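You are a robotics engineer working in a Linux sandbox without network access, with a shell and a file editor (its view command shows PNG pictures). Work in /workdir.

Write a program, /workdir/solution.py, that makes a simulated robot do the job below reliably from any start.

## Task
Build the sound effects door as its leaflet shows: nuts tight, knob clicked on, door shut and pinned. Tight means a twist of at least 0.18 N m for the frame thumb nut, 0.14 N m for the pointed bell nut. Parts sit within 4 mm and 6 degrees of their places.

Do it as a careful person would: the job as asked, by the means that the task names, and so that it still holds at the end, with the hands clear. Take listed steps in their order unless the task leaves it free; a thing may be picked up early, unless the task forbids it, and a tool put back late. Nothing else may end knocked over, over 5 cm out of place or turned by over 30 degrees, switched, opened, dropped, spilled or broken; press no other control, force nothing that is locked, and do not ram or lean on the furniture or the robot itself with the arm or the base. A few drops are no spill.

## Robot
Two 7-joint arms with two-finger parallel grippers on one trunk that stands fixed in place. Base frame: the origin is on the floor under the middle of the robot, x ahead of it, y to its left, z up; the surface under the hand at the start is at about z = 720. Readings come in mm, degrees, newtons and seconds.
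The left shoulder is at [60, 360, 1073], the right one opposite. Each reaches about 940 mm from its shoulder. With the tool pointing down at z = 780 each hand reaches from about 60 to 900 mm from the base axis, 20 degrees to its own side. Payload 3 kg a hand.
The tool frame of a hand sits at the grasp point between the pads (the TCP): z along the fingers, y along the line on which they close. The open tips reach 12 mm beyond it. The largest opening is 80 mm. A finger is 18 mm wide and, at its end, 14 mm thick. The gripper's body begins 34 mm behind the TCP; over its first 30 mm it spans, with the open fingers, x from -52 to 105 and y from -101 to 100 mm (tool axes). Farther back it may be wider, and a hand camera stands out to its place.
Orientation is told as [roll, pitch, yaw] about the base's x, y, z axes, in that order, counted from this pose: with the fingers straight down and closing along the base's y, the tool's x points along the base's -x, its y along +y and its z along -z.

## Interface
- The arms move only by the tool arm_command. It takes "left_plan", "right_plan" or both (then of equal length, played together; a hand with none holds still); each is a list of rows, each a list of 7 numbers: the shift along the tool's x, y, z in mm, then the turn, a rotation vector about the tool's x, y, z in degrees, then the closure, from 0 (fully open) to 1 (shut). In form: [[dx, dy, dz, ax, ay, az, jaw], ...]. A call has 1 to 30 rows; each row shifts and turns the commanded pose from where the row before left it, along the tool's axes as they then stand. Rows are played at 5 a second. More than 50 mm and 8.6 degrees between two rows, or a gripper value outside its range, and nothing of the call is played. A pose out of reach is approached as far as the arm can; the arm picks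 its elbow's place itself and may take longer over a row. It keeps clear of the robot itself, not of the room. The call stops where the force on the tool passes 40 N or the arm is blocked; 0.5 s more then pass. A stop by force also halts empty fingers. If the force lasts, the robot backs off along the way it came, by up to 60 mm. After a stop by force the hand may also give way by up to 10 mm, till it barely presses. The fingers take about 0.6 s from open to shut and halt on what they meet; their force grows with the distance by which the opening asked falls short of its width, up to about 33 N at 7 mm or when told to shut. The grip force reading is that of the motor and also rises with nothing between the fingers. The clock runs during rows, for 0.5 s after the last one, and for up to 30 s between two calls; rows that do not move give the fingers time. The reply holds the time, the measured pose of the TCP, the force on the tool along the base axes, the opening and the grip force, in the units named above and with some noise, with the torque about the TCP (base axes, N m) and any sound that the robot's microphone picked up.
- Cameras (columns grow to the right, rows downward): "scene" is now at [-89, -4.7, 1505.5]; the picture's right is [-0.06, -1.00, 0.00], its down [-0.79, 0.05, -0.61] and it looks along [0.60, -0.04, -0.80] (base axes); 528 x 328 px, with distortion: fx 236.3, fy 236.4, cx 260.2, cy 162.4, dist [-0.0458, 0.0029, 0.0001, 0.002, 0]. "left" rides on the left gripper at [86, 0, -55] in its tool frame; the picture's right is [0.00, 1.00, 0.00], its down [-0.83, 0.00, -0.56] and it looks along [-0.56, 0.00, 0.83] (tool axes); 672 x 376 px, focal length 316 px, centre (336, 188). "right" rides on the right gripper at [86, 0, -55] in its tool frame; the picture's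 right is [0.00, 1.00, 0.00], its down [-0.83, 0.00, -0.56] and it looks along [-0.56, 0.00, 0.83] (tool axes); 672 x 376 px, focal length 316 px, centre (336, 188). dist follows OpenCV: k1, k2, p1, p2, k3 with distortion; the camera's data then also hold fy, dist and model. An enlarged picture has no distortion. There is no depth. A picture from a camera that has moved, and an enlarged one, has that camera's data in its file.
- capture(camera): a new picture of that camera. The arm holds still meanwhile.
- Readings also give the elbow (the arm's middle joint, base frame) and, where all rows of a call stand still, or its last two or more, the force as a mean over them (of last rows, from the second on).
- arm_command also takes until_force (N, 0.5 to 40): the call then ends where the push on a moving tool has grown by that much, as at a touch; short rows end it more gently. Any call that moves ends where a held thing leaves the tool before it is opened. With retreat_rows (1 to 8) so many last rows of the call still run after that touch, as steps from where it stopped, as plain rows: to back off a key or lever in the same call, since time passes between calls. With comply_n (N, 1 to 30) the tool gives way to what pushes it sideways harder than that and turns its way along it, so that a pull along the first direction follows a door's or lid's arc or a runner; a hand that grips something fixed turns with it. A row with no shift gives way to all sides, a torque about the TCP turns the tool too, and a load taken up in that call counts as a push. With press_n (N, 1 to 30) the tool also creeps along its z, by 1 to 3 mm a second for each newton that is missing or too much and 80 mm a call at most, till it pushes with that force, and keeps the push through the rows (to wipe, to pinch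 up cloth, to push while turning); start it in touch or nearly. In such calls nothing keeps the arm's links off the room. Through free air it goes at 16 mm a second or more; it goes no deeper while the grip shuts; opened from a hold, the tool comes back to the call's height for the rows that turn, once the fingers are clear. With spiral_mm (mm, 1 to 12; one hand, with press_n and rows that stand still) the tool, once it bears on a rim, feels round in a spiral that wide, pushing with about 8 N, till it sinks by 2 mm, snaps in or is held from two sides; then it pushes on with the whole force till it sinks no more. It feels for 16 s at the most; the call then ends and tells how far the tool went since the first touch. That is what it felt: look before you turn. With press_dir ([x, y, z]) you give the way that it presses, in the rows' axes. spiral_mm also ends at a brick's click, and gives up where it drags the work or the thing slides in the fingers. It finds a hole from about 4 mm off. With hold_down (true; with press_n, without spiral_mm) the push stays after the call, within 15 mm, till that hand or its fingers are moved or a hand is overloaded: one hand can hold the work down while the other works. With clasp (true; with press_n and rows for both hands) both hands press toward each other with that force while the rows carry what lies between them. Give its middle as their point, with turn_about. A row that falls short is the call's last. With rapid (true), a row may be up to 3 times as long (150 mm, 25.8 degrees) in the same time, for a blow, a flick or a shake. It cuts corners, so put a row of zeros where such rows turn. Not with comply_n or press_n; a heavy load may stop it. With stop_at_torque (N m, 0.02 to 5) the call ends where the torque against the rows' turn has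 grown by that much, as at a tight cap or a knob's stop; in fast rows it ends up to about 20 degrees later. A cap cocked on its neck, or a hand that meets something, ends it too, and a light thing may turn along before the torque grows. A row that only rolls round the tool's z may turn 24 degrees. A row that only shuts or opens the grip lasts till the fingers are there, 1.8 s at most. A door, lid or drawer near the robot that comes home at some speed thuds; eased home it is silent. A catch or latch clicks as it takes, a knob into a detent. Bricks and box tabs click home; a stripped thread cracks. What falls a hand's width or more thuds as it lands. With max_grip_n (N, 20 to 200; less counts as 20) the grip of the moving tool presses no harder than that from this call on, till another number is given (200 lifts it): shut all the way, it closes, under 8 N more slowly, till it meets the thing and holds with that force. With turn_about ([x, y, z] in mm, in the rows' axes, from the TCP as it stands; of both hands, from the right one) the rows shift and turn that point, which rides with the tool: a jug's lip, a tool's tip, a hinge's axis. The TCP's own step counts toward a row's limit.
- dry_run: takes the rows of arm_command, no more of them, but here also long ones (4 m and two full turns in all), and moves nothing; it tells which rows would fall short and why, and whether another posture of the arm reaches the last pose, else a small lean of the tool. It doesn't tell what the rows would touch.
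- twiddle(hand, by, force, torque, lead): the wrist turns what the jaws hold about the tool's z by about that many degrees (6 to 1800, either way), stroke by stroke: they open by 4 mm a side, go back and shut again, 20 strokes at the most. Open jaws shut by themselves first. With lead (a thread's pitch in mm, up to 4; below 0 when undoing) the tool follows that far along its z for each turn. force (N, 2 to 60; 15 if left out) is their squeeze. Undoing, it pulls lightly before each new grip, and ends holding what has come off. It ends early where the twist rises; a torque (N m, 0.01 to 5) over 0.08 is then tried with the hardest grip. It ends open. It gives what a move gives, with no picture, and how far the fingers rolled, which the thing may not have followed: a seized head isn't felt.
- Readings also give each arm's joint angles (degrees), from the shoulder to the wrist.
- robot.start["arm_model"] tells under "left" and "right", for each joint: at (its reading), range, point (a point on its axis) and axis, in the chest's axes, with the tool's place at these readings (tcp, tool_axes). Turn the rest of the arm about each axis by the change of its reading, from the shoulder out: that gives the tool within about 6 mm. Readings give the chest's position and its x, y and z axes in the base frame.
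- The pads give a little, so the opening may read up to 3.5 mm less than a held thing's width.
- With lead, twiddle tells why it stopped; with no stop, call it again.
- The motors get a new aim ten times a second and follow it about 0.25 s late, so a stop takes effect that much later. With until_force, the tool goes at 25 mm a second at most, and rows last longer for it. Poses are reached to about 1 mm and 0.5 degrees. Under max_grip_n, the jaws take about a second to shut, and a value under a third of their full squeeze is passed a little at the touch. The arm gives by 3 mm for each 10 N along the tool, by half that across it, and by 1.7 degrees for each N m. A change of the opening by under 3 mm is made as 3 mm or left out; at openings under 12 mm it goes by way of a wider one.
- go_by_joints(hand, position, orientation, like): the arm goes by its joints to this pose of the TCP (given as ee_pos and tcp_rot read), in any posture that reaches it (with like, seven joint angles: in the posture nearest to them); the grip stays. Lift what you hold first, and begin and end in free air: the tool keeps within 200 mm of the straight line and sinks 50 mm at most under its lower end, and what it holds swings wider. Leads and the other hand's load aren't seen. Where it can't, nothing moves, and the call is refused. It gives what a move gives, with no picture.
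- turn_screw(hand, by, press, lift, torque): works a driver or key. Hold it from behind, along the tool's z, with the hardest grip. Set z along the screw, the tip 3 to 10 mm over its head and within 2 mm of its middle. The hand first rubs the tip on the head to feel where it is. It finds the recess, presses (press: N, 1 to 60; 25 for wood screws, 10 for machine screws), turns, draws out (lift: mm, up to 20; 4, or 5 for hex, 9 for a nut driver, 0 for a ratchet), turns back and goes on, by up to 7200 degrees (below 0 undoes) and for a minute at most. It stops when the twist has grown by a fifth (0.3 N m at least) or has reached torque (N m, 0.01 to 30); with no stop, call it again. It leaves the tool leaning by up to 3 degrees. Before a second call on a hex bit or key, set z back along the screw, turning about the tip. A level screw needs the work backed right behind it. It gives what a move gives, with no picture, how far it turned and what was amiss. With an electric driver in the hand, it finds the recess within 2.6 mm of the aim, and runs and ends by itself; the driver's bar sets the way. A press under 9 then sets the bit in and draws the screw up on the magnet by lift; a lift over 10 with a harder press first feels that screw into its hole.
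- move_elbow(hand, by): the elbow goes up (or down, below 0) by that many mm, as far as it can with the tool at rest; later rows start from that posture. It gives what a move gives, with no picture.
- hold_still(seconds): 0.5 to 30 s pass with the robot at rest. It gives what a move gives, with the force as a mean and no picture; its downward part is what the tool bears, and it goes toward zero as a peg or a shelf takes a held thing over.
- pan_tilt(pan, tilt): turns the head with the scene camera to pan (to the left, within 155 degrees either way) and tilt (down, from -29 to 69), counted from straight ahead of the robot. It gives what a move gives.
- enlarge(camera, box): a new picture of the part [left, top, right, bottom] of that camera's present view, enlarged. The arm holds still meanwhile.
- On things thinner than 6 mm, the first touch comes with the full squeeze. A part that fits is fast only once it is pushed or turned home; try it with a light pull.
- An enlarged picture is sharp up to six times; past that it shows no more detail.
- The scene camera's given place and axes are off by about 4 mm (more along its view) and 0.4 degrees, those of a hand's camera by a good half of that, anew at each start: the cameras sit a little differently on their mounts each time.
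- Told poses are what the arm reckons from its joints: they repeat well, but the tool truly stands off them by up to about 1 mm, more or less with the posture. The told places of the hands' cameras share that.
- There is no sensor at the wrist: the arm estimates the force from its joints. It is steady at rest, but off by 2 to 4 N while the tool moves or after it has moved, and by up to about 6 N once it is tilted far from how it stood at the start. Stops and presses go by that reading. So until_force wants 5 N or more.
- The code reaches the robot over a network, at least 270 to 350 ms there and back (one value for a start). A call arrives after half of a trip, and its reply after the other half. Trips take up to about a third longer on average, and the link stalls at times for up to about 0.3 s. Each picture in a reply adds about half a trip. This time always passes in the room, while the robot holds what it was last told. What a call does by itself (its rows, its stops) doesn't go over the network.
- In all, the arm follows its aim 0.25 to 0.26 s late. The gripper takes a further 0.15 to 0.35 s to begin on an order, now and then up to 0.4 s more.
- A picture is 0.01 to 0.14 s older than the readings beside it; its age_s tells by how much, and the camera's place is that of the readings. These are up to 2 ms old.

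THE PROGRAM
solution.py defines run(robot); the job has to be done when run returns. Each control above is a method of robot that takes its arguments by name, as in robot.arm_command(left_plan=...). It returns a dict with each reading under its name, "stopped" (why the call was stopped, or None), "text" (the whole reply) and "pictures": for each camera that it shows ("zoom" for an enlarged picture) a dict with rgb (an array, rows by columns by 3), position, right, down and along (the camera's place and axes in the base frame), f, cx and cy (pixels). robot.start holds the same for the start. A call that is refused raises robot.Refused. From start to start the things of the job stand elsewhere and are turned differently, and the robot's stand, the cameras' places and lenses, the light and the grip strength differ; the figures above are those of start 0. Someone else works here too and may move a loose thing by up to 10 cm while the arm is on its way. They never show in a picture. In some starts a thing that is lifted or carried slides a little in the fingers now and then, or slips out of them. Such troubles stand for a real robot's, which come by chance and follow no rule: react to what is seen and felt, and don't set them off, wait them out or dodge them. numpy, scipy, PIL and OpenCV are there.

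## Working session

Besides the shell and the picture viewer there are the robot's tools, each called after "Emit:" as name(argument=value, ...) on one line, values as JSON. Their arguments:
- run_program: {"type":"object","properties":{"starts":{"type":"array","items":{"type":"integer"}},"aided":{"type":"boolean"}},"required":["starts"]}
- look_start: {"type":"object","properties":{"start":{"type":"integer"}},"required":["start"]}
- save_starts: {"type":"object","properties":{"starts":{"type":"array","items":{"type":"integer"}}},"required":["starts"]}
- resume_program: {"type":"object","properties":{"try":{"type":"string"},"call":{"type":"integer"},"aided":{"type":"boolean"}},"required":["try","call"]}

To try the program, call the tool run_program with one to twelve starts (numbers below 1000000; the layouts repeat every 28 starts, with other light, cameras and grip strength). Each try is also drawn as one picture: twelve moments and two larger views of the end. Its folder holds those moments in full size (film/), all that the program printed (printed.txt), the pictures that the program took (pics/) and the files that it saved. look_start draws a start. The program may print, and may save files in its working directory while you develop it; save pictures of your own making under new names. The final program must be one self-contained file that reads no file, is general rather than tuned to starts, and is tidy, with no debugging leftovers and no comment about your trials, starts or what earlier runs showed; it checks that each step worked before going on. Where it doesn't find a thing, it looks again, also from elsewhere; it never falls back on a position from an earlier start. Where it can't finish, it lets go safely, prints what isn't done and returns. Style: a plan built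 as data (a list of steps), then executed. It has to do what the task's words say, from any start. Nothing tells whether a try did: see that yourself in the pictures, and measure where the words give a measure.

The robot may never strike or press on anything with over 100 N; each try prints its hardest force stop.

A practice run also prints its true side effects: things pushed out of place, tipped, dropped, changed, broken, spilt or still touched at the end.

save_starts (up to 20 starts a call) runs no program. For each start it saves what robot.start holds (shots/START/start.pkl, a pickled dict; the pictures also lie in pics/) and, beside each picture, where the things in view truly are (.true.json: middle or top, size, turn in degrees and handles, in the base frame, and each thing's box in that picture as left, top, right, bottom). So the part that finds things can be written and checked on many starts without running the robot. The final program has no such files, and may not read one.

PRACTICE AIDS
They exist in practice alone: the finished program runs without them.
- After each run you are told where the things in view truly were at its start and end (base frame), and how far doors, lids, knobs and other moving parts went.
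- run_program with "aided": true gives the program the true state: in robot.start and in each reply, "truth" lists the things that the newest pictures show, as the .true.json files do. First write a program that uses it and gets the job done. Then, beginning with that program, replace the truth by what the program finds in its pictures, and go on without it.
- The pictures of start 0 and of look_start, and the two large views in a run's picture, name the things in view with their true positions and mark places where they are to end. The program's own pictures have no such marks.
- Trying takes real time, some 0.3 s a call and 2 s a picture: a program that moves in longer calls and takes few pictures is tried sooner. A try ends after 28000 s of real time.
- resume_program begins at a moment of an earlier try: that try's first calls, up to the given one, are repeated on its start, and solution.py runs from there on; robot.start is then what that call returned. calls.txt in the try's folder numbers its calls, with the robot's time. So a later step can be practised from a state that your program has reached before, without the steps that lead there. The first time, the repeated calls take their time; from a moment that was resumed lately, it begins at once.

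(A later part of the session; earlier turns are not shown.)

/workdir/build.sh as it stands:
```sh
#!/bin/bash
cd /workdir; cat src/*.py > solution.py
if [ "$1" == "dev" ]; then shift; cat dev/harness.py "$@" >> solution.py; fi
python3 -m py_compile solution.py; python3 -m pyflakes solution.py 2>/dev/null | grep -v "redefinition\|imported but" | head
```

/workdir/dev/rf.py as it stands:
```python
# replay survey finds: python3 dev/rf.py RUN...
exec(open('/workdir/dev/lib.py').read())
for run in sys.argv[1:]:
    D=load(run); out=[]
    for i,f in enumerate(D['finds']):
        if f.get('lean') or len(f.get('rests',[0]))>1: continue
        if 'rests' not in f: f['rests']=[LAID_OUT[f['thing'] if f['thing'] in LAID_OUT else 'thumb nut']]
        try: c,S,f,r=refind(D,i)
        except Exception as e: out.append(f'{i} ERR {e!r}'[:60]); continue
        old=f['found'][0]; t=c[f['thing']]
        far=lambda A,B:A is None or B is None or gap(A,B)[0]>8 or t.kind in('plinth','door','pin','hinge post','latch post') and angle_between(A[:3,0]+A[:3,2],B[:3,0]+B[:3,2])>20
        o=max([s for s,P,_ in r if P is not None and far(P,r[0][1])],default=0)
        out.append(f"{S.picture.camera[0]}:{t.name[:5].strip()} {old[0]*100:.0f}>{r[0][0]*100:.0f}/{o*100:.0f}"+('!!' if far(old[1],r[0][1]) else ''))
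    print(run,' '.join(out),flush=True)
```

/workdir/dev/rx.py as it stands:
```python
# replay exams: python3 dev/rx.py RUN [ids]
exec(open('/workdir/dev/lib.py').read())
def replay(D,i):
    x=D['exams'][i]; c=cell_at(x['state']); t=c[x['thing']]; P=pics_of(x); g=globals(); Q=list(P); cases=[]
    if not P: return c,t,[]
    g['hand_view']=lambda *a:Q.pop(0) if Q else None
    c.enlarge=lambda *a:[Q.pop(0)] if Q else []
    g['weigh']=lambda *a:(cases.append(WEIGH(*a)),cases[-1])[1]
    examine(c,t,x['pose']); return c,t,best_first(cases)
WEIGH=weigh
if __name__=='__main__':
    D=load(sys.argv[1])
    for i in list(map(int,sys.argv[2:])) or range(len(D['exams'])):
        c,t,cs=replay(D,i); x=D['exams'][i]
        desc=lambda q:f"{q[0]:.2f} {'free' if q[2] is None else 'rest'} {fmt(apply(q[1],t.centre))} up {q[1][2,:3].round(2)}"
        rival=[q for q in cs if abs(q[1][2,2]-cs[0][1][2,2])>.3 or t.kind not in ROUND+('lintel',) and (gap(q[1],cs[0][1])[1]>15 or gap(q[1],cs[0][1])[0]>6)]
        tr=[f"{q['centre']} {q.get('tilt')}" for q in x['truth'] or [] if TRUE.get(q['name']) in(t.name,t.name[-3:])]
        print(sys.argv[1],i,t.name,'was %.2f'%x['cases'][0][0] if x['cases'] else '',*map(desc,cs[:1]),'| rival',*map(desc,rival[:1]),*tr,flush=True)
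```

```bash
cd /workdir && grep -v "^  \[[0-9]*\] \(m\|f\)[0-9]" runs/032_start64/log.txt | cut -c1-200 | tail -42; echo; grep -A25 "Trouble" runs/032_start62/log.txt | cut -c1-220 | head -50
```

```text
  height 19.2
  seat error [-0.3 -0.3 -0.0 0.5 0.1 -90.0] [524.0, -330.0, 858.0] yaw -15.0 tilt 1
== fit lintel call 330 t=789 cpu=199 mem=400
  fetch lintel r0 0.3
  [358] arm_command right F=[0.8, -0.2, 6.8] z=940.0 w=27.7 stopped=
  height 0.1
  seat error [-0.3 0.1 -0.2 -0.1 0.1 -0.4] [592.0, -353.0, 952.0] yaw -176.0 tilt 0
== fit first nut call 367 t=882 cpu=210 mem=400
  fetch first nut r0 0.4
  [392] arm_command right F=[1.1, 0.4, 1.7] z=965.0 w=24.4 stopped=stopped in row 7 (right hand): the force on the tool changed by as much as was asked; the commanded pose now l
  height 6.3
  [397] twiddle right F=[1.5, -0.7, 0.4] z=961.9 w=38.4 stopped= fingers rolled: 1010.0 strokes: 7
  [398] twiddle right F=[1.0, 0.2, 0.8] z=960.2 w=38.4 stopped= fingers rolled: 900.0 strokes: 6
  [399] twiddle right F=[2.0, 0.5, 1.4] z=959.8 w=38.9 stopped=the twist at the wrist rose to the torque asked for fingers rolled: 289.0 strokes: 4
  seat error [0.4 -0.3 -1.8 -0.7 1.4 0.0] [826.0, -156.0, 727.0] yaw 148.0 tilt 0 [662.0, -348.0, 950.0] yaw 127.0 tilt 0
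== fit second nut call 404 t=1116 cpu=220 mem=400
  fetch second nut r0 1.9
  [428] arm_command right F=[0.7, 1.0, 1.4] z=965.5 w=24.9 stopped=stopped in row 7 (right hand): the force on the tool changed by as much as was asked; the commanded pose now l
  height 6.4
  [433] twiddle right F=[0.3, -0.5, 0.7] z=963.4 w=39.2 stopped= fingers rolled: 1000.0 strokes: 7
  [434] twiddle right F=[1.6, 0.5, 1.3] z=960.6 w=39.2 stopped= fingers rolled: 900.0 strokes: 6
  [435] twiddle right F=[2.1, -0.6, 0.5] z=960.7 w=38.9 stopped=the twist at the wrist rose to the torque asked for fingers rolled: 260.0 strokes: 5
  seat error [-0.0 -0.0 0.2 -0.1 0.5 0.0] [662.0, -348.0, 950.0] yaw 126.0 tilt 0 [523.0, -359.0, 950.0] yaw 112.0 tilt 0
== fit dome call 440 t=1362 cpu=233 mem=400
  fetch dome r25 0.6
  [465] arm_command left F=[0.6, -2.6, -2.7] z=872.4 w=22.7 stopped= left hand out of reach, approached as far as the arm can: row 5 (row 5: the arm would meet the other arm; short by 14.0 mm and 5.0 
[465] Trouble with the step 'put the dome on': the left arm was stopped: left hand out of reach, approached as far as the arm can.
== recover 465 call 465 t=1429 cpu=240 mem=400
  fetch dome r25 0.1
  [501] arm_command right F=[-0.7, -0.6, 5.7] z=964.4 w=49.3 stopped=
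  height 0.3
  seat error [-0.2 -0.4 0.2 0.4 -0.2 180.0] [593.0, -353.0, 957.0] yaw -114.0 tilt 0
== fit bell nut call 510 t=1546 cpu=268 mem=400
  fetch bell nut r0 0.6
  [536] arm_command right F=[0.8, 0.0, 1.6] z=987.4 w=21.3 stopped=stopped in row 6 (right hand): the force on the tool changed by as much as was asked; the commanded pose now l
  height 6.5
  [541] twiddle right F=[0.8, 0.5, -0.7] z=986.3 w=34.2 stopped= fingers rolled: 970.0 strokes: 6
  [542] twiddle right F=[1.7, -0.5, 1.7] z=983.2 w=33.9 stopped= fingers rolled: 900.0 strokes: 6
  [543] twiddle right F=[0.8, -0.6, -0.5] z=982.4 w=33.9 stopped=the twist at the wrist rose to the torque asked for fingers rolled: 318.0 strokes: 5
  seat error [0.0 0.1 -0.7 0.1 0.5 150.0] [593.0, -353.0, 978.0] yaw 175.0 tilt 0
[549] The door is built, shut and pinned.
== end call 549 t=1795 cpu=279 mem=400

[241] Trouble with the step 'pin the door': the left arm was stopped: stopped in row 13 (left hand): the held thing left the tool; the commanded pose is now the measured one.
== recover 241 call 241 t=584 cpu=163 mem=400
  [253] m25 s1 plinth 1.00 
  [253] f35 scene pin block 0.26/0.25 [847.1 -52.5 735.2] [788.0, 46.0, 735.0] yaw -135.0 tilt 0
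  [263] f38 scene pin 0.95/0.78 [652.9 274.6 725.4] [657.0, 276.0, 727.0] yaw -74.0 tilt 90
  [266] f39 left pin 0.86/0.68 [652.4 274.1 725.4] [657.0, 276.0, 727.0] yaw -74.0 tilt 90
  [270] f40 left pin 0.84/0.60 [652.3 276.5 725.2] [657.0, 276.0, 727.0] yaw -74.0 tilt 90
  [271] x0 EXAMINE pin 0.83 rest [652.0 274.7 726.8] up [ 1.  0. -0.] | rival 0.33 rest [643.6 273.7 735.0] up [-0.  0. -1.] | true [657.0, 276.0, 727.0] yaw -74.0 tilt 90 4s
  fetch pin l90>r40 1.9
  [279] m26 l2 pin 0.96 
  [285] m27 l2 pin* 0.87 [-0.1 0.2 -0.3 -0.1 0.0 -1.2] 
  [288] m28 l2 pin* 0.89 
  [293] m29 r2 pin* 0.97 
  [301] m30 r2 pin* 1.00 
  [308] m31 r4 pin* 0.97 [0.7 0.1 -0.4 0.0 -1.5 0.1] 
  [317] m32 r6 pin* 0.96 [-0.5 0.0 -0.1 -0.0 1.0 -0.0] 
  height 19.5
  [327] m33 r4 pin 0.97 [0.4 0.4 -1.7 0.1 0.1 -0.6] 
  seat error [-0.0 0.2 -0.5 0.3 -0.2 -90.0] [596.0, 36.0, 858.0] yaw -120.0 tilt 1
== fit lintel call 328 t=774 cpu=192 mem=400
  fetch lintel l0 0.3
  [333] m34 l1 lintel 0.99 
  [338] m35 l1 lintel* 0.98 
  [344] m36 l2 lintel* 0.88 
  [358] m37 l8 lintel* 0.94 
  [360] arm_command left F=[-3.2, -1.9, 6.0] z=940.7 w=27.7 stopped=
```

```bash
cd /workdir && (OMP_NUM_THREADS=1 python3 dev/rf.py 032_start62 031_start16 031_start27 > /tmp/a.txt 2>&1 & OMP_NUM_THREADS=1 sh -c 'for r in 032_start62 031_start1/ 031_start15 031_start22 031_start27; do python3 dev/rx.py $r; done' > /tmp/b.txt 2>&1; wait); cut -c1-1500 /tmp/a.txt; cut -c1-210 /tmp/b.txt
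```

```text
032_start62 s:plint 96>96/81 s:door 91>91/0 s:hinge 98>99/63 s:latch 95>95/59 s:linte 97>96/46 s:leafl 71>70/68 s:pin b 98>98/0 s:first 100>100/100 s:secon 100>100/40 s:bell 100>100/45 s:pin 95>97/79 s:knob 96>96/61 s:dome 84>83/42 l:plint 99>99/78 s:plint 95>96/81 r:first 97>97/0 l:secon 97>98/0 l:bell 96>94/0 l:pin 81>81/54 l:knob 100>100/0 l:dome 78>77/0 s:hinge 98>97/60 s:latch 93>94/58 s:door 91>90/0 s:linte 96>97/58 s:bell 100>100/0 s:dome 89>88/0 s:knob 100>98/0 s:pin 95>95/75 s:pin b 98>98/0 s:first 100>100/35 s:secon 100>100/35 s:linte 98>97/50 s:bell 100>100/0 s:dome 88>87/0 s:pin b 26>26/26 s:first 100>100/34 s:secon 100>99/37
031_start16 s:plint 86>84/65 s:door 90>91/0 s:hinge 99>99/63 s:latch 94>92/61 s:linte 96>95/0 s:leafl 62>62/59 s:pin b 100>99/0 s:first 100>100/97 s:secon 97>97/31 s:bell 100>100/53 s:pin 89>89/61 s:knob 100>100/63 s:dome 88>88/41 l:plint 98>98/76 s:plint 95>95/80 l:first 100>99/0 l:secon 78>78/0 l:bell 79>81/0 l:pin 86>85/68 l:knob 100>100/0 l:dome 78>82/41 s:hinge 99>99/63 s:latch 94>93/59 s:door 88>88/0 s:linte 96>96/54 s:bell 100>100/0 s:dome 89>90/0 s:knob 100>100/50 s:pin 87>87/65 s:pin b 98>99/0 s:first 99>99/31 s:secon 100>100/0
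031_start27 s:plint 59>60/43 s:door 89>89/0 s:hinge 95>95/54 s:latch 92>91/50 s:linte 97>97/45 s:leafl 59>61/49 s:pin b 98>99/0 s:first 97>97/96 s:secon 96>96/59 s:bell 100>100/57 s:pin 96>92/70 s:knob 92>92/46 s:dome 96>93/23 l:plint 100>100/66 s:plint 96>95/78 l:first 98>99/0 l:secon 97>97/0 l:bell 100>100/0 l:pin 96>94/68 l:knob 100>100/0 l:dome 84>84/51 s:hinge 97>96/53 s:latch 92>92/48 s:door 88>87/0 s:linte 96>95/31 s:bell 100>100/0 s:dome 90>91/0 s:knob 92>92/0 s:pin 94>92/74 s:pin b 98>98/0 s:first 100>100/21 s:secon 96>96/62 s:bell 100>100/0 s:pin b 26>32/26!!
032_start62 0 pin was 0.83 0.83 rest [651.9 274.7 726.8] up [ 1.  0. -0.] | rival 0.34 rest [643.6 273.5 735.0] up [-0.  0. -1.] [657.0, 276.0, 727.0] 90
Traceback (most recent call last):
  File "/workdir/dev/rx.py", line 12, in <module>
    D=load(sys.argv[1])
  File "<string>", line 5, in load
NotADirectoryError: [Errno 20] Not a directory: '/workdir/runs/031_start1/calls.txt/dev.pkl'
031_start15 0 pin was 0.94 0.94 rest [534.8 45.7 726.5] up [ 1. -0. -0.] | rival 0.42 rest [531.2 38.5 733.7] up [ 0.  0. -1.] [536.0, 51.0, 727.0] 90
031_start22 0 lintel was 0.95 0.95 rest [456.7 35.7 732.8] up [0. 0. 1.] | rival 0.47 rest [457.5 33.3 758.4] up [ 0.34 -0.   -0.94] [457.0, 35.0, 746.0] 0
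031_start22 1 dome was 0.93 0.93 rest [615.0 242.7 729.2] up [-0.  0. -1.] | rival 0.53 rest [614.9 242.8 729.8] up [0. 0. 1.] [615.0, 242.0, 729.0] 180
031_start27 0 dome was 0.78 0.79 rest [664.0 214.1 729.5] up [0. 0. 1.] | rival 0.54 rest [662.0 219.1 727.1] up [-0.  0. -1.] [665.0, 214.0, 729.0] 0
```

```bash
cd /workdir && ./build.sh dev && rm -rf runs/032_start{56,58,59,60,61,63,65,66,67,69}/pics/../__pycache__; (nohup sh -c 'for i in $(seq 1 400); do echo $(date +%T) $(free -m | awk "/Mem/{print \$3}"); sleep 15; done' > /tmp/mem.log 2>&1 &)
```

```text
(no output)
```

Emit:
run_program(starts=[84,86,87,88,89,91,93,94,95,97], aided=true)

```text
start 84: the program ran to its end; ended at 1719 s after 540 calls; force stops 0; side effects: none; picture: runs/033_start84/film.png
truly, at the start (base frame, mm): door plinth middle [622.0, -24.0, 740.0], turned -140.0 degrees; hinge post middle [702.0, 124.0, 741.0], turned -131.0 degrees; latch post middle [361.0, -147.0, 745.0], turned -125.0 degrees; small door middle [510.0, -279.0, 806.0], turned -141.0 degrees; lintel middle [457.0, -131.0, 746.0], turned -43.0 degrees; bell dome middle [859.0, 123.0, 729.0], turned -77.0 degrees; locking pin middle [634.0, -214.0, 727.0], turned -21.0 degrees; china door knob middle [715.0, -123.0, 733.0], turned -101.0 degrees; frame thumb nut middle [606.0, 259.0, 727.0], turned -39.0 degrees; frame thumb nut middle [396.0, -3.0, 727.0], turned 85.0 degrees; pointed bell nut middle [586.0, 116.0, 731.0], turned -70.0 degrees; slotted door rest middle [518.0, -286.0, 732.0], turned -141.0 degrees; door leaflet middle [820.0, -279.0, 853.0], turned -129.0 degrees; pin block middle [753.0, -60.0, 735.0], turned -135.0 degrees
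truly, at the end (base frame, mm): door plinth middle [622.0, -24.0, 740.0], turned -140.0 degrees; hinge post middle [682.0, 14.0, 842.0], turned -140.0 degrees; latch post middle [575.0, -69.0, 842.0], turned -141.0 degrees; small door middle [619.0, -22.0, 842.0], turned -141.0 degrees; lintel middle [633.0, -36.0, 952.0], turned 40.0 degrees; bell dome middle [633.0, -36.0, 957.0], turned -96.0 degrees; china door knob middle [590.0, -32.0, 821.0], turned 40.0 degrees; frame thumb nut middle [686.0, 9.0, 951.0], turned 30.0 degrees; frame thumb nut middle [578.0, -80.0, 951.0], turned 91.0 degrees; pointed bell nut middle [633.0, -36.0, 978.0], turned -31.0 degrees
[350] Trouble with the step 'tighten a thumb nut on the hinge post': the left arm was stopped: stopped in row 5 (left hand): the held thing left the t
[540] The door is built, shut and pinned.

start 86: the program ran to its end; ended at 1640 s after 546 calls; force stops 0; side effects: none; picture: runs/033_start86/film.png
truly, at the start (base frame, mm): door plinth middle [676.0, 171.0, 740.0], turned -139.0 degrees; hinge post middle [818.0, 292.0, 741.0], turned -136.0 degrees; latch post middle [471.0, 48.0, 745.0], turned -141.0 degrees; small door middle [690.0, -23.0, 806.0], turned -120.0 degrees; lintel middle [520.0, 107.0, 746.0], turned -47.0 degrees; bell dome middle [660.0, 386.0, 729.0], turned 117.0 degrees; locking pin middle [749.0, 460.0, 727.0], turned 83.0 degrees; china door knob middle [861.0, 416.0, 733.0], turned -129.0 degrees; frame thumb nut middle [607.0, 272.0, 727.0], turned -147.0 degrees; frame thumb nut middle [516.0, 188.0, 727.0], turned 16.0 degrees; pointed bell nut middle [413.0, 16.0, 731.0], turned -113.0 degrees; slotted door rest middle [700.0, -27.0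, 732.0], turned -120.0 degrees; door leaflet middle [851.0, -122.0, 853.0], turned -129.0 degrees; pin block middle [824.0, 152.0, 735.0], turned -135.0 degrees
truly, at the end (base frame, mm): door plinth middle [676.0, 171.0, 740.0], turned -139.0 degrees; hinge post middle [734.0, 211.0, 842.0], turned -139.0 degrees; latch post middle [630.0, 124.0, 842.0], turned -139.0 degrees; small door middle [672.0, 173.0, 842.0], turned -139.0 degrees; lintel middle [687.0, 160.0, 951.0], turned 42.0 degrees; bell dome middle [687.0, 159.0, 957.0], turned -127.0 degrees; china door knob middle [643.0, 163.0, 821.0], turned 41.0 degrees; frame thumb nut middle [634.0, 113.0, 950.0], turned -64.0 degrees; frame thumb nut middle [738.0, 205.0, 950.0], turned 65.0 degrees; pointed bell nut middle [687.0, 160.0, 978.0], turned -77.0 degrees
[401] Trouble with the step 'put the dome on': the left arm was stopped: stopped in row 6 (left hand): the held thing left the tool; the commanded pos
[443] Trouble with the step 'put the dome on': the left arm was stopped: stopped in row 8 (left hand): the held thing left the tool; the commanded pos
[546] The door is built, shut and pinned.

start 87: the program ran to its end; ended at 1634 s after 515 calls; force stops 0; side effects: none; picture: runs/033_start87/film.png
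truly, at the start (base frame, mm): door plinth middle [608.0, 166.0, 740.0], turned -139.0 degrees; hinge post middle [772.0, 263.0, 741.0], turned -128.0 degrees; latch post middle [435.0, 28.0, 745.0], turned -139.0 degrees; small door middle [591.0, -83.0, 806.0], turned -131.0 degrees; lintel middle [493.0, 57.0, 746.0], turned -47.0 degrees; bell dome middle [857.0, 386.0, 729.0], turned 61.0 degrees; locking pin middle [723.0, 90.0, 727.0], turned -149.0 degrees; china door knob middle [452.0, 196.0, 733.0], turned 75.0 degrees; frame thumb nut middle [563.0, 293.0, 727.0], turned 149.0 degrees; frame thumb nut middle [760.0, 22.0, 727.0], turned 25.0 degrees; pointed bell nut middle [468.0, 258.0, 731.0], turned -147.0 degrees; slotted door rest middle [600.0, -89.0, 732.0], turned -131.0 degrees; door leaflet middle [857.0, -128.0, 853.0], turned -141.0 degrees; pin block middle [788.0, 117.0, 735.0], turned -135.0 degrees
truly, at the end (base frame, mm): door plinth middle [608.0, 165.0, 740.0], turned -139.0 degrees; hinge post middle [667.0, 205.0, 842.0], turned -139.0 degrees; latch post middle [563.0, 119.0, 842.0], turned -139.0 degrees; small door middle [604.0, 167.0, 842.0], turned -139.0 degrees; lintel middle [619.0, 154.0, 952.0], turned 41.0 degrees; bell dome middle [619.0, 154.0, 957.0], turned -12.0 degrees; china door knob middle [576.0, 157.0, 821.0], turned -139.0 degrees; frame thumb nut middle [671.0, 200.0, 950.0], turned -130.0 degrees; frame thumb nut middle [567.0, 108.0, 951.0], turned 134.0 degrees; pointed bell nut middle [619.0, 154.0, 978.0], turned -137.0 degrees
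[86] Trouble with the step 'tighten a thumb nut on the latch post': the second nut is not where it was.
[515] The door is built, shut and pinned.

start 88: the program ran to its end; ended at 1764 s after 577 calls; force stops 0; side effects: none; picture: runs/033_start88/film.png
truly, at the start (base frame, mm): door plinth middle [672.0, 184.0, 740.0], turned -135.0 degrees; hinge post middle [769.0, 331.0, 741.0], turned -134.0 degrees; latch post middle [422.0, 57.0, 745.0], turned -140.0 degrees; small door middle [654.0, 3.0, 806.0], turned -149.0 degrees; lintel middle [461.0, 151.0, 746.0], turned -55.0 degrees; bell dome middle [768.0, 114.0, 729.0], turned -109.0 degrees; locking pin middle [910.0, 258.0, 727.0], turned -161.0 degrees; china door knob middle [658.0, 318.0, 733.0], turned 137.0 degrees; frame thumb nut middle [774.0, 398.0, 727.0], turned 159.0 degrees; frame thumb nut middle [610.0, 358.0, 727.0], turned -38.0 degrees; pointed bell nut middle [643.0, 432.0, 731.0], turned 158.0 degrees; slotted door rest middle [661.0, -6.0, 732.0], turned -149.0 degrees
truly, at the end (base frame, mm): door plinth middle [672.0, 184.0, 740.0], turned -135.0 degrees; hinge post middle [728.0, 227.0, 842.0], turned -135.0 degrees; latch post middle [629.0, 134.0, 841.0], turned -136.0 degrees; small door middle [668.0, 185.0, 842.0], turned -136.0 degrees; lintel middle [684.0, 173.0, 951.0], turned 45.0 degrees; bell dome middle [684.0, 172.0, 957.0], turned -33.0 degrees; china door knob middle [640.0, 173.0, 821.0], turned -136.0 degrees; frame thumb nut middle [634.0, 123.0, 950.0], turned -2.0 degrees; frame thumb nut middle [732.0, 222.0, 950.0], turned 18.0 degrees; pointed bell nut middle [684.0, 173.0, 978.0], turned 131.0 degrees
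[96] Trouble with the step 'put the dome on': the left arm was stopped: stopped in row 15 (left hand): the held thing left the tool; the commanded pos
[360] Trouble with the step 'lay the lintel on the posts': the left arm was stopped: stopped in row 7 (left hand): the held thing left the tool; the c
[577] The door is built, shut and pinned.

start 89: the program ran to its end; ended at 1943 s after 626 calls; force stops 1, the hardest at 40 N; side effects: none; picture: runs/033_start89/film.png
truly, at the start (base frame, mm): door plinth middle [621.0, 153.0, 740.0], turned -142.0 degrees; hinge post middle [731.0, 311.0, 741.0], turned -134.0 degrees; latch post middle [371.0, 22.0, 745.0], turned -127.0 degrees; small door middle [582.0, -65.0, 806.0], turned -136.0 degrees; lintel middle [460.0, 59.0, 746.0], turned 137.0 degrees; bell dome middle [818.0, 335.0, 729.0], turned 37.0 degrees; locking pin middle [739.0, 82.0, 727.0], turned 109.0 degrees; china door knob middle [389.0, 197.0, 733.0], turned 59.0 degrees; frame thumb nut middle [612.0, 309.0, 727.0], turned -79.0 degrees; frame thumb nut middle [500.0, 267.0, 727.0], turned -30.0 degrees; pointed bell nut middle [661.0, 44.0, 731.0], turned 126.0 degrees; slotted door rest middle [590.0, -72.0, 732.0], turned -136.0 degrees; door leaflet middle [866.0, -79.0, 853.0], turned -123.0 degrees; pin block middle [788.0, 117.0, 735.0], turned -135.0 degrees
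truly, at the end (base frame, mm): door plinth middle [621.0, 153.0, 740.0], turned -142.0 degrees; hinge post middle [682.0, 189.0, 842.0], turned -142.0 degrees; latch post middle [573.0, 109.0, 841.0], turned -142.0 degrees; small door middle [618.0, 155.0, 842.0], turned -143.0 degrees; lintel middle [632.0, 140.0, 951.0], turned -142.0 degrees; bell dome middle [633.0, 140.0, 957.0], turned -15.0 degrees; china door knob middle [589.0, 146.0, 821.0], turned 37.0 degrees; frame thumb nut middle [576.0, 97.0, 950.0], turned 9.0 degrees; frame thumb nut middle [686.0, 184.0, 950.0], turned 16.0 degrees; pointed bell nut middle [632.0, 140.0, 978.0], turned -68.0 degrees
[94] Trouble with the step 'pin the door': the left arm was stopped: stopped in row 4 (left hand): the force on the tool passed its limit at 40 N (the
[128] Trouble with the step 'tighten the bell nut': the left arm was stopped: stopped in row 4 (left hand): the held thing left the tool; the commande
[340] Trouble with the step 'click the knob on': the knob does not go onto its spindle.
[626] The door is built, shut and pinned.

start 91: the program ran to its end; ended at 1718 s after 535 calls; force stops 0; side effects: none; picture: runs/033_start91/film.png
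truly, at the start (base frame, mm): door plinth middle [610.0, 106.0, 740.0], turned -129.0 degrees; hinge post middle [712.0, 230.0, 741.0], turned -130.0 degrees; latch post middle [424.0, -43.0, 745.0], turned -139.0 degrees; small door middle [597.0, -157.0, 806.0], turned -118.0 degrees; lintel middle [481.0, -17.0, 746.0], turned -43.0 degrees; bell dome middle [837.0, 286.0, 729.0], turned -133.0 degrees; locking pin middle [719.0, -22.0, 727.0], turned -37.0 degrees; china door knob middle [527.0, 229.0, 733.0], turned 59.0 degrees; frame thumb nut middle [823.0, 102.0, 727.0], turned -120.0 degrees; frame thumb nut middle [443.0, 155.0, 727.0], turned -54.0 degrees; pointed bell nut middle [710.0, -91.0, 731.0], turned -38.0 degrees; slotted door rest middle [607.0, -160.0, 732.0], turned -118.0 degrees; door leaflet middle [897.0, -136.0, 853.0], turned -130.0 degrees
truly, at the end (base frame, mm): door plinth middle [610.0, 106.0, 740.0], turned -129.0 degrees; hinge post middle [661.0, 154.0, 842.0], turned -129.0 degrees; latch post middle [573.0, 52.0, 842.0], turned -129.0 degrees; small door middle [606.0, 106.0, 842.0], turned -130.0 degrees; lintel middle [622.0, 96.0, 951.0], turned 51.0 degrees; bell dome middle [622.0, 97.0, 957.0], turned 32.0 degrees; china door knob middle [579.0, 92.0, 821.0], turned 50.0 degrees; frame thumb nut middle [579.0, 41.0, 950.0], turned -167.0 degrees; frame thumb nut middle [666.0, 149.0, 950.0], turned 10.0 degrees; pointed bell nut middle [622.0, 96.0, 978.0], turned 9.0 degrees
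[433] Trouble with the step 'put the dome on': the dome is not where it was.
[535] The door is built, shut and pinned.

start 93: the program ran to its end; ended at 1766 s after 572 calls; force stops 0; side effects: none; picture: runs/033_start93/film.png
truly, at the start (base frame, mm): door plinth middle [615.0, 107.0, 740.0], turned -132.0 degrees; hinge post middle [739.0, 263.0, 741.0], turned -148.0 degrees; latch post middle [437.0, -67.0, 745.0], turned -147.0 degrees; small door middle [593.0, -198.0, 806.0], turned -129.0 degrees; lintel middle [505.0, -18.0, 746.0], turned -40.0 degrees; bell dome middle [711.0, -22.0, 729.0], turned 85.0 degrees; locking pin middle [820.0, 117.0, 727.0], turned -42.0 degrees; china door knob middle [578.0, 259.0, 733.0], turned -62.0 degrees; frame thumb nut middle [506.0, 173.0, 727.0], turned -78.0 degrees; frame thumb nut middle [531.0, 221.0, 727.0], turned 167.0 degrees; pointed bell nut middle [473.0, -213.0, 731.0], turned 133.0 degrees; slotted door rest middle [602.0, -204.0, 732.0], turned -129.0 degrees; pin block middle [788.0, 46.0, 735.0], turned -135.0 degrees; door leaflet middle [911.0, -141.0, 853.0], turned -130.0 degrees
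truly, at the end (base frame, mm): door plinth middle [615.0, 107.0, 740.0], turned -132.0 degrees; hinge post middle [668.0, 153.0, 842.0], turned -132.0 degrees; latch post middle [575.0, 55.0, 841.0], turned -132.0 degrees; small door middle [611.0, 108.0, 842.0], turned -132.0 degrees; lintel middle [627.0, 97.0, 951.0], turned 49.0 degrees; bell dome middle [627.0, 98.0, 957.0], turned -18.0 degrees; locking pin middle [562.0, 67.0, 859.0], turned 77.0 degrees; china door knob middle [584.0, 95.0, 821.0], turned -132.0 degrees; frame thumb nut middle [580.0, 44.0, 950.0], turned -18.0 degrees; frame thumb nut middle [673.0, 149.0, 950.0], turned -113.0 degrees; pointed bell nut middle [627.0, 97.0, 978.0], turned -139.0 degrees
[529] Trouble with the step 'tighten the bell nut': the bell nut is not where it should be.
[543] Trouble with the step 'tighten the bell nut': the bell nut is not where it should be.
[557] Trouble with the step 'tighten the bell nut': the bell nut is not where it should be.
[571] Trouble with the step 'tighten the bell nut': the bell nut is not where it should be.
[571] Stopping: the step 'tighten the bell nut' is given up.
[572] Not done: tighten the bell nut.

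start 94: the program ran to its end; ended at 1711 s after 526 calls; force stops 0; side effects: none; picture: runs/033_start94/film.png
truly, at the start (base frame, mm): door plinth middle [574.0, 0.0, 740.0], turned -124.0 degrees; hinge post middle [700.0, 115.0, 741.0], turned -141.0 degrees; latch post middle [369.0, -181.0, 745.0], turned -126.0 degrees; small door middle [529.0, -283.0, 806.0], turned -132.0 degrees; lintel middle [445.0, -128.0, 746.0], turned -56.0 degrees; bell dome middle [804.0, 162.0, 729.0], turned -108.0 degrees; locking pin middle [792.0, -34.0, 727.0], turned -116.0 degrees; china door knob middle [714.0, -169.0, 733.0], turned 36.0 degrees; frame thumb nut middle [474.0, 133.0, 727.0], turned 169.0 degrees; frame thumb nut middle [676.0, -65.0, 727.0], turned -11.0 degrees; pointed bell nut middle [551.0, 155.0, 731.0], turned -62.0 degrees; slotted door rest middle [538.0, -289.0, 732.0], turned -132.0 degrees; pin block middle [753.0, -60.0, 735.0], turned -135.0 degrees; door leaflet middle [882.0, -235.0, 853.0], turned -127.0 degrees
truly, at the end (base frame, mm): door plinth middle [574.0, -1.0, 740.0], turned -124.0 degrees; hinge post middle [621.0, 52.0, 842.0], turned -124.0 degrees; latch post middle [543.0, -58.0, 842.0], turned -124.0 degrees; small door middle [570.0, 0.0, 842.0], turned -124.0 degrees; lintel middle [588.0, -9.0, 952.0], turned -123.0 degrees; bell dome middle [588.0, -9.0, 957.0], turned -140.0 degrees; china door knob middle [545.0, -18.0, 821.0], turned -124.0 degrees; frame thumb nut middle [626.0, 48.0, 950.0], turned -129.0 degrees; frame thumb nut middle [549.0, -67.0, 951.0], turned 81.0 degrees; pointed bell nut middle [588.0, -9.0, 978.0], turned -67.0 degrees
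[526] The door is built, shut and pinned.

start 95: the program ran to its end; ended at 677 s after 343 calls; force stops 0; side effects: none; picture: runs/033_start95/film.png
truly, at the start (base frame, mm): door plinth middle [642.0, 215.0, 740.0], turned -132.0 degrees; hinge post middle [707.0, 372.0, 741.0], turned -139.0 degrees; latch post middle [428.0, 102.0, 745.0], turned -130.0 degrees; small door middle [571.0, -54.0, 806.0], turned -124.0 degrees; lintel middle [489.0, 152.0, 746.0], turned -47.0 degrees; bell dome middle [865.0, 378.0, 729.0], turned -170.0 degrees; locking pin middle [705.0, 529.0, 727.0], turned -134.0 degrees; china door knob middle [705.0, 465.0, 733.0], turned -170.0 degrees; frame thumb nut middle [502.0, 345.0, 727.0], turned -174.0 degrees; frame thumb nut middle [737.0, 144.0, 727.0], turned -3.0 degrees; pointed bell nut middle [614.0, 341.0, 731.0], turned -80.0 degrees; slotted door rest middle [581.0, -59.0, 732.0], turned -124.0 degrees
truly, at the end (base frame, mm): door plinth middle [642.0, 215.0, 740.0], turned -132.0 degrees; hinge post middle [695.0, 260.0, 842.0], turned -132.0 degrees; latch post middle [601.0, 163.0, 842.0], turned -132.0 degrees; small door middle [614.0, 267.0, 841.0], turned 176.0 degrees; lintel middle [489.0, 152.0, 746.0], turned -47.0 degrees; bell dome middle [865.0, 378.0, 729.0], turned -170.0 degrees; locking pin middle [705.0, 529.0, 727.0], turned -134.0 degrees; china door knob middle [586.0, 280.0, 821.0], turned -4.0 degrees; frame thumb nut middle [502.0, 345.0, 727.0], turned -174.0 degrees; frame thumb nut middle [542.0, -3.0, 727.0], turned 53.0 degrees; pointed bell nut middle [614.0, 341.0, 731.0], turned -80.0 degrees
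[313] Trouble with the step 'shut the door': no hand can shut the door.
[323] Trouble with the step 'shut the door': no hand can shut the door.
[333] Trouble with the step 'shut the door': no hand can shut the door.
[343] Trouble with the step 'shut the door': no hand can shut the door.
[343] Stopping: the step 'shut the door' is given up.
[343] Not done: shut the door; pin the door; lay the lintel on the posts; tighten a thumb nut on the hinge post; tighten a thumb nut on the latch post

start 97: the program ran to its end; ended at 1581 s after 483 calls; force stops 0; side effects: none; picture: runs/033_start97/film.png
truly, at the start (base frame, mm): door plinth middle [605.0, 102.0, 740.0], turned -156.0 degrees; hinge post middle [698.0, 257.0, 741.0], turned -133.0 degrees; latch post middle [385.0, -38.0, 745.0], turned -137.0 degrees; small door middle [561.0, -169.0, 806.0], turned -131.0 degrees; lintel middle [464.0, -19.0, 746.0], turned -49.0 degrees; bell dome middle [851.0, 95.0, 729.0], turned -31.0 degrees; locking pin middle [808.0, 288.0, 727.0], turned 5.0 degrees; china door knob middle [684.0, -56.0, 733.0], turned -3.0 degrees; frame thumb nut middle [414.0, 120.0, 727.0], turned 23.0 degrees; frame thumb nut middle [494.0, 219.0, 727.0], turned 130.0 degrees; pointed bell nut middle [723.0, -14.0, 731.0], turned 11.0 degrees; slotted door rest middle [571.0, -175.0, 732.0], turned -131.0 degrees; door leaflet middle [880.0, -157.0, 853.0], turned -148.0 degrees; pin block middle [788.0, 46.0, 735.0], turned -135.0 degrees
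truly, at the end (base frame, mm): door plinth middle [605.0, 102.0, 740.0], turned -156.0 degrees; hinge post middle [673.0, 121.0, 842.0], turned -156.0 degrees; latch post middle [547.0, 71.0, 842.0], turned -157.0 degrees; small door middle [602.0, 105.0, 842.0], turned -157.0 degrees; lintel middle [612.0, 87.0, 951.0], turned 24.0 degrees; bell dome middle [612.0, 86.0, 957.0], turned -127.0 degrees; locking pin middle [540.0, 87.0, 859.0], turned 12.0 degrees; china door knob middle [571.0, 103.0, 821.0], turned 23.0 degrees; frame thumb nut middle [548.0, 59.0, 950.0], turned 67.0 degrees; frame thumb nut middle [675.0, 115.0, 950.0], turned -169.0 degrees; pointed bell nut middle [612.0, 87.0, 978.0], turned -24.0 degrees
[483] The door is built, shut and pinned.
```

```bash
cd /workdir; sort -k2 -n /tmp/mem.log | tail -1; echo; sed -n '/== fit bell nut/,$p' runs/033_start93/log.txt | grep -v "f[0-9]* scene" | cut -c1-230 | head -60
```

```text
17:43:44 2005

== fit bell nut call 433 t=1352 cpu=248 mem=236
  fetch bell nut r0 0.7
  [438] m49 r2 bell nut 0.96 [-0.1 1.1 -0.1 -0.0 -0.0 -0.0] 
  [444] m50 r2 bell nut* 0.94 [0.1 -0.1 -1.1 -0.2 1.6 -0.0] 
  [450] m51 r4 bell nut* 0.90 [-0.0 -0.1 0.2 -0.9 -2.5 0.0] 
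  [456] m52 r4 bell nut* 0.89 
  [458] arm_command right F=[-0.5, 0.5, -1.2] z=987.2 w=21.1 stopped=stopped in row 7 (right hand): the force on the tool changed by as much as was asked; the commanded pose now l
  height 6.0
  [462] twiddle right F=[1.0, 0.8, -2.1] z=992.2 w=34.1 stopped= fingers rolled: 1020.0 strokes: 7
  [463] twiddle right F=[-0.9, 1.0, -2.7] z=993.1 w=33.5 stopped= fingers rolled: 890.0 strokes: 6
  [464] twiddle right F=[0.4, 0.3, -1.6] z=1001.7 w=0.3 stopped=the grip shut on nothing fingers rolled: 180.0 strokes: 2
[466] Trouble with the step 'tighten the bell nut': the bell nut does not get tight.
== recover 466 call 466 t=1570 cpu=256 mem=236
  [478] m53 s1 plinth 0.98 [0.8 0.2 -1.2 0.1 -0.1 -0.0] | door 0.84 [1.0 0.1 -1.6 -0.6 -0.6 -0.3] | bell nut 0.39 [-1.1 -0.7 3.3 0.1 -0.5 -0.1] 
  [482] m54 l2 bell nut 0.30 UNSEEN
[482] Trouble with the step 'tighten the bell nut': the bell nut is not where it should be.
== recover 482 call 482 t=1596 cpu=262 mem=259
  [493] m55 s1 plinth 0.98 | bell nut 0.42 
  [496] m56 l2 bell nut 0.27 UNSEEN
[496] Trouble with the step 'tighten the bell nut': the bell nut is not where it should be.
== recover 496 call 496 t=1620 cpu=269 mem=259
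  [507] m57 s1 plinth 0.98 | bell nut 0.42 
  [510] m58 l2 bell nut 0.51 [1.2 1.9 0.7 -3.2 -0.8 -0.1] | hinge post 0.00 [1.5 1.0 0.8 0.1 -0.2 -0.3] | door 0.88 [1.5 1.6 1.4 0.8 -0.4 0.5] | pin 0.67 [0.8 1.3 1.5 1.2 -3.5 0.5] 
  [513] twiddle left F=[0.0, 0.9, -0.7] z=1005.8 w=0.0 stopped=the jaws are shut, and hold nothing fingers rolled: 0.0 strokes: 0
[515] Trouble with the step 'tighten the bell nut': the bell nut does not get tight.
== recover 515 call 515 t=1663 cpu=276 mem=259
  [526] m59 s1 plinth 0.98 [-1.4 -1.2 -0.7 0.0 0.1 0.0] | door 0.83 [-1.4 -1.6 -1.3 -0.9 0.4 -0.5] | bell nut 0.41 [-1.1 -2.0 -1.1 0.9 0.7 -0.0] 
  [529] m60 l2 bell nut 0.36 | lintel 0.59 | pin 0.60 UNSEEN
[529] Trouble with the step 'tighten the bell nut': the bell nut is not where it should be.
== recover 529 call 529 t=1684 cpu=283 mem=260
  [540] m61 s1 plinth 0.98 | bell nut 0.41 
  [543] m62 l2 bell nut 0.26 UNSEEN
[543] Trouble with the step 'tighten the bell nut': the bell nut is not where it should be.
== recover 543 call 543 t=1710 cpu=288 mem=263
  [554] m63 s1 plinth 0.98 | bell nut 0.38 
  [557] m64 l2 bell nut 0.37 | latch post 0.68 | lintel 0.66 UNSEEN
[557] Trouble with the step 'tighten the bell nut': the bell nut is not where it should be.
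== recover 557 call 557 t=1733 cpu=293 mem=268
  [568] m65 s1 plinth 0.98 | bell nut 0.43 
  [571] m66 l2 bell nut 0.27 | lintel 0.63 UNSEEN
[571] Trouble with the step 'tighten the bell nut': the bell nut is not where it should be.
[571] Stopping: the step 'tighten the bell nut' is given up.
[572] Not done: tighten the bell nut.
== end call 572 t=1766 cpu=297 mem=269
```

```bash
cd /workdir && grep -v "f[0-9]* scene" runs/033_start95/log.txt | cut -c1-200 | sed -n '/^lenses/,$p' | head -90
```

```text
lenses [-0.7 -0.2 5.4 -0.1 -0.1 0.1] [0.7 0.5 0.7 -0.2 -0.1 -0.1] [-1.3 -1.7 -5.4 -0.1 0.1 0.0] clutter 2378
  fetch second nut l14 0.7
  [67] m0 l2 second nut 0.98 [1.0 -0.4 -0.1 0.0 0.0 3.7] 
  [73] m1 l2 second nut* 0.82 
  [76] m2 l2 second nut* 0.85 
  [78] arm_command left F=[-1.4, 0.5, 0.6] z=737.7 w=24.5 stopped=stopped in row 9 (left hand): the force on the tool changed by as much as was asked; the commanded pose now li
  [82] m3 l2 second nut 0.92 [0.1 -1.1 -0.0 -0.0 -0.0 -3.3] 
== fit hinge post call 82 t=196 cpu=156 mem=234
  fetch hinge post l90@-17>r105@150>l70@76 2.7
  [85] m4 l1 hinge post 0.90 [-0.1 0.0 -2.2 -0.0 -0.2 -0.0] 
  [90] m5 l1 hinge post* 0.95 [-0.1 -0.1 0.0 -0.1 1.6 0.4] 
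  [93] m6 l1 hinge post* 1.00 
  [97] m7 r1 hinge post* 0.99 [2.0 1.3 2.4 -0.5 -1.7 0.3] 
  [105] m8 r1 hinge post* 1.00 
  [110] m9 r1 hinge post* 0.99 
  [114] m10 l1 hinge post* 0.92 [-1.7 -1.0 2.2 -0.1 -0.1 0.2] 
  [121] m11 l1 hinge post* 0.99 
  [128] m12 l2 hinge post* 0.93 | plinth 0.76 [-0.3 -2.7 -1.2 -0.1 0.1 0.1] 
  [139] m13 l6 hinge post* 0.95 
  [141] arm_command left F=[-3.2, -0.7, 7.7] z=835.6 w=28.0 stopped=
  height 0.1
  [147] m14 l4 hinge post 0.92 
  seat error [-0.3 -0.1 0.2 0.0 -0.0 0.3] [696.0, 261.0, 842.0] yaw -132.0 tilt 0
== fit latch post call 149 t=353 cpu=163 mem=234
  fetch latch post l75@152 0.9
  [153] m15 l1 latch post 0.95 [-0.9 0.3 -1.1 -0.0 -0.3 -0.0] 
  [158] m16 l1 latch post* 0.91 [-0.2 0.2 1.6 0.2 0.2 -0.1] 
  [163] m17 l2 latch post* 0.98 | plinth 0.97 [0.2 2.6 0.9 0.2 0.1 -0.1] 
  [171] m18 l5 latch post* 0.84 
  [173] arm_command left F=[-4.8, 0.3, 7.9] z=910.1 w=36.8 stopped=
  height 0.4
  [178] m19 l3 latch post 0.95 [1.1 -0.6 -0.4 -0.2 -0.2 -0.6] 
  seat error [-0.1 -0.2 0.4 -0.2 -0.2 -0.7] [601.0, 163.0, 842.0] yaw -132.0 tilt 0
== fit door call 180 t=426 cpu=168 mem=234
  fetch door l15@149 0.5
  [184] m20 l1 door 0.90 [-1.5 -1.7 -0.3 -0.0 0.1 0.2] 
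  [189] m21 l1 door* 0.86 
  [194] m22 l2 door* 0.86 
  [207] m23 l8 door* 0.88 
  height -0.1
  [218] m24 l6 door 0.90 [-0.2 1.0 -0.2 0.2 0.8 0.9] 
  seat error [-1.0 2.0 -0.1 -0.0 0.3 2.2] [613.0, 269.0, 841.0] yaw 175.0 tilt 90
== fit knob call 221 t=513 cpu=178 mem=234
  fetch knob l14 1.7
  [225] m25 l2 knob 0.98 [0.5 -0.0 0.1 0.0 0.0 3.8] 
  [231] m26 l2 knob* 0.97 [0.7 0.1 1.0 0.5 0.3 -0.1] 
  [241] m27 l4 knob* 0.89 
  [247] m28 l4 knob* 0.92 
  [252] arm_command left F=[-0.5, 5.8, 0.5] z=821.2 w=25.2 stopped=
  height 3.6
  [261] arm_command left F=[0.4, 17.2, 0.2] z=821.3 w=25.2 stopped= heard: snap
  [269] m29 l4 knob 0.98 | door 0.87 [0.5 1.7 0.4 -0.3 -0.2 0.8] 
  seat error [-0.1 0.5 1.0 0.2 -0.2 90.2] [586.0, 280.0, 821.0] yaw -4.0 tilt 90
== shut door call 272 t=609 cpu=190 mem=234
[272] Trouble with the step 'shut the door': no hand can shut the door.
== recover 272 call 272 t=609 cpu=190 mem=234
  [283] m30 s1 plinth 0.96 [0.4 1.8 2.4 0.1 0.1 -0.0] | door 0.97 [-1.3 1.2 2.4 0.3 0.0 -0.1] 
[283] Trouble with the step 'shut the door': no hand can shut the door.
== recover 283 call 283 t=616 cpu=195 mem=244
  [293] m31 s1 plinth 0.95 
[293] Trouble with the step 'shut the door': no hand can shut the door.
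== recover 293 call 293 t=625 cpu=199 mem=247
  [303] m32 s1 plinth 0.95 
[303] Trouble with the step 'shut the door': no hand can shut the door.
== recover 303 call 303 t=635 cpu=204 mem=247
  [313] m33 s1 plinth 0.95 
[313] Trouble with the step 'shut the door': no hand can shut the door.
== recover 313 call 313 t=645 cpu=209 mem=250
  [323] m34 s1 plinth 0.96 
[323] Trouble with the step 'shut the door': no hand can shut the door.
== recover 323 call 323 t=655 cpu=214 mem=251
  [333] m35 s1 plinth 0.95 
[333] Trouble with the step 'shut the door': no hand can shut the door.
== recover 333 call 333 t=664 cpu=218 mem=253
  [343] m36 s1 plinth 0.95 
[343] Trouble with the step 'shut the door': no hand can shut the door.
[343] Stopping: the step 'shut the door' is given up.
[343] Not done: shut the door; pin the door; lay the lintel on the posts; tighten a thumb nut on the hinge post; tighten a thumb nut on the latch post; put the dome on; tighten the bell nut.
== end call 343 t=673 cpu=222 mem=254
```

```bash
cd /workdir && grep -v "f[0-9]* scene" runs/033_start89/log.txt | cut -c1-330 | sed -n '/^lenses/,/== fit hinge/p' | head -50; sed -n '/== fit knob/,/== shut/p' runs/033_start89/log.txt | grep -v "f[0-9]* scene" | cut -c1-200 | head -50
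```

```text
lenses [-1.6 -1.6 -0.4 -0.2 -0.1 -0.0] [-1.1 -1.7 -1.0 -0.0 -0.1 0.1] [-4.7 -3.0 2.1 -0.2 0.0 -0.1] clutter 2334
  fetch pin l90 1.6
  [84] m0 l2 pin 0.79 
  [90] m1 l2 pin* 0.83 [0.5 0.1 0.5 -0.0 1.2 -0.2] 
  [93] m2 l2 pin* 0.87 
  [94] arm_command left F=[0.0, -0.4, -0.1] z=777.1 w=12.5 stopped=stopped in row 4 (left hand): the force on the tool passed its limit at 40 N (the readings are from after the 
[94] Trouble with the step 'pin the door': the left arm was stopped: stopped in row 4 (left hand): the force on the tool passed its limit at 40 N (the readings are from after the stop); the commanded pose is now the measured one.
== recover 94 call 94 t=227 cpu=118 mem=237
  [97] m3 l2 pin* 0.86 
  [108] m4 s1 plinth 0.97 
  fetch pin l90 0.7
  [111] m5 l2 pin* 0.92 
  [113] arm_command left F=[-1.3, 0.1, 0.0] z=734.5 w=12.5 stopped=stopped in row 8 (left hand): the force on the tool changed by as much as was asked; the commanded pose now li
  [117] m6 l2 pin 0.91 [-0.0 2.6 -0.0 0.3 0.0 0.0] 
  fetch bell nut l14 1.1
  [121] m7 l2 bell nut 0.88 
  [127] m8 l2 bell nut* 0.87 
  [128] arm_command left F=[-0.2, 1.9, -0.4] z=841.6 w=0.0 stopped=stopped in row 4 (left hand): the held thing left the tool; the commanded pose is now the measured one
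[128] Trouble with the step 'tighten the bell nut': the left arm was stopped: stopped in row 4 (left hand): the held thing left the tool; the commanded pose is now the measured one.
== recover 128 call 128 t=325 cpu=166 mem=237
  [141] m9 s1 plinth 0.97 
  [154] f55 left bell nut 0.96/0.89 [694.3 8.2 730.4] [694.0, 9.0, 731.0] yaw -66.0 tilt 90
  [160] f56 left bell nut 1.00/0.96 [688.7 5.4 724.8] [694.0, 9.0, 731.0] yaw -66.0 tilt 90
  [161] x0 EXAMINE bell nut 0.93 rest [694.1 8.3 730.8] up [1. 0. 0.] | rival 0.67 rest [692.7 8.1 732.3] up [ 0. -0.  1.] | true [694.0, 9.0, 731.0] yaw -66.0 tilt 90 4s
  fetch bell nut r90>l45 3.3
  [168] m10 r2 bell nut 0.92 
  [174] m11 r2 bell nut* 0.98 
  [182] m12 r2 bell nut* 0.99 
  [187] m13 l2 bell nut* 0.76 [1.0 -0.3 0.3 0.1 0.0 -0.4] 
  [195] m14 l2 bell nut* 0.87 [1.3 -0.0 -0.0 0.1 -0.5 0.1] 
  [198] m15 l2 bell nut* 0.98 
  [200] arm_command left F=[1.1, 0.2, 2.5] z=738.3 w=20.8 stopped=stopped in row 8 (left hand): the force on the tool changed by as much as was asked; the commanded pose now li
  [204] m16 l2 bell nut 0.79 
== fit hinge post call 204 t=513 cpu=257 mem=245
== fit knob call 306 t=753 cpu=274 mem=247
  fetch knob l25 1.5
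  [313] m32 l2 knob 0.97 
  [319] m33 l2 knob* 0.83 [0.2 0.1 0.4 0.1 1.6 -0.0] 
  [327] m34 l4 knob* 0.87 [-0.4 -0.4 1.1 -1.8 1.2 0.9] 
  [334] m35 l4 knob* 0.83 
  [339] arm_command left F=[-3.7, -2.0, -1.2] z=823.9 w=25.2 stopped=stopped in row 5 (left hand): the force on the tool changed by as much as was asked; the commanded pose now li
  height 6.9
[340] Trouble with the step 'click the knob on': the knob does not go onto its spindle.
== recover 340 call 340 t=842 cpu=288 mem=248
  [343] m36 l2 knob* 0.84 [0.2 -0.2 0.4 -0.3 2.0 0.1] 
  [357] m37 s1 plinth 0.92 | door 0.85 [0.3 -2.4 -0.3 0.3 -0.1 -2.3] 
  fetch knob l25 1.0
  [365] m38 l4 knob* 0.84 [-1.2 -0.2 1.0 -0.1 -0.8 0.0] 
  [371] m39 l4 knob* 0.84 
  height 1.9
  [387] arm_command left F=[-12.3, 13.3, 1.7] z=824.4 w=25.2 stopped= heard: snap
  [395] m40 l4 knob 0.97 | door 0.80 [-0.2 2.0 -0.2 0.1 0.1 1.0] 
  seat error [0.0 -0.1 0.5 -0.2 0.0 110.1] [588.0, 146.0, 820.0] yaw 37.0 tilt 90
== shut door call 397 t=973 cpu=363 mem=273
```

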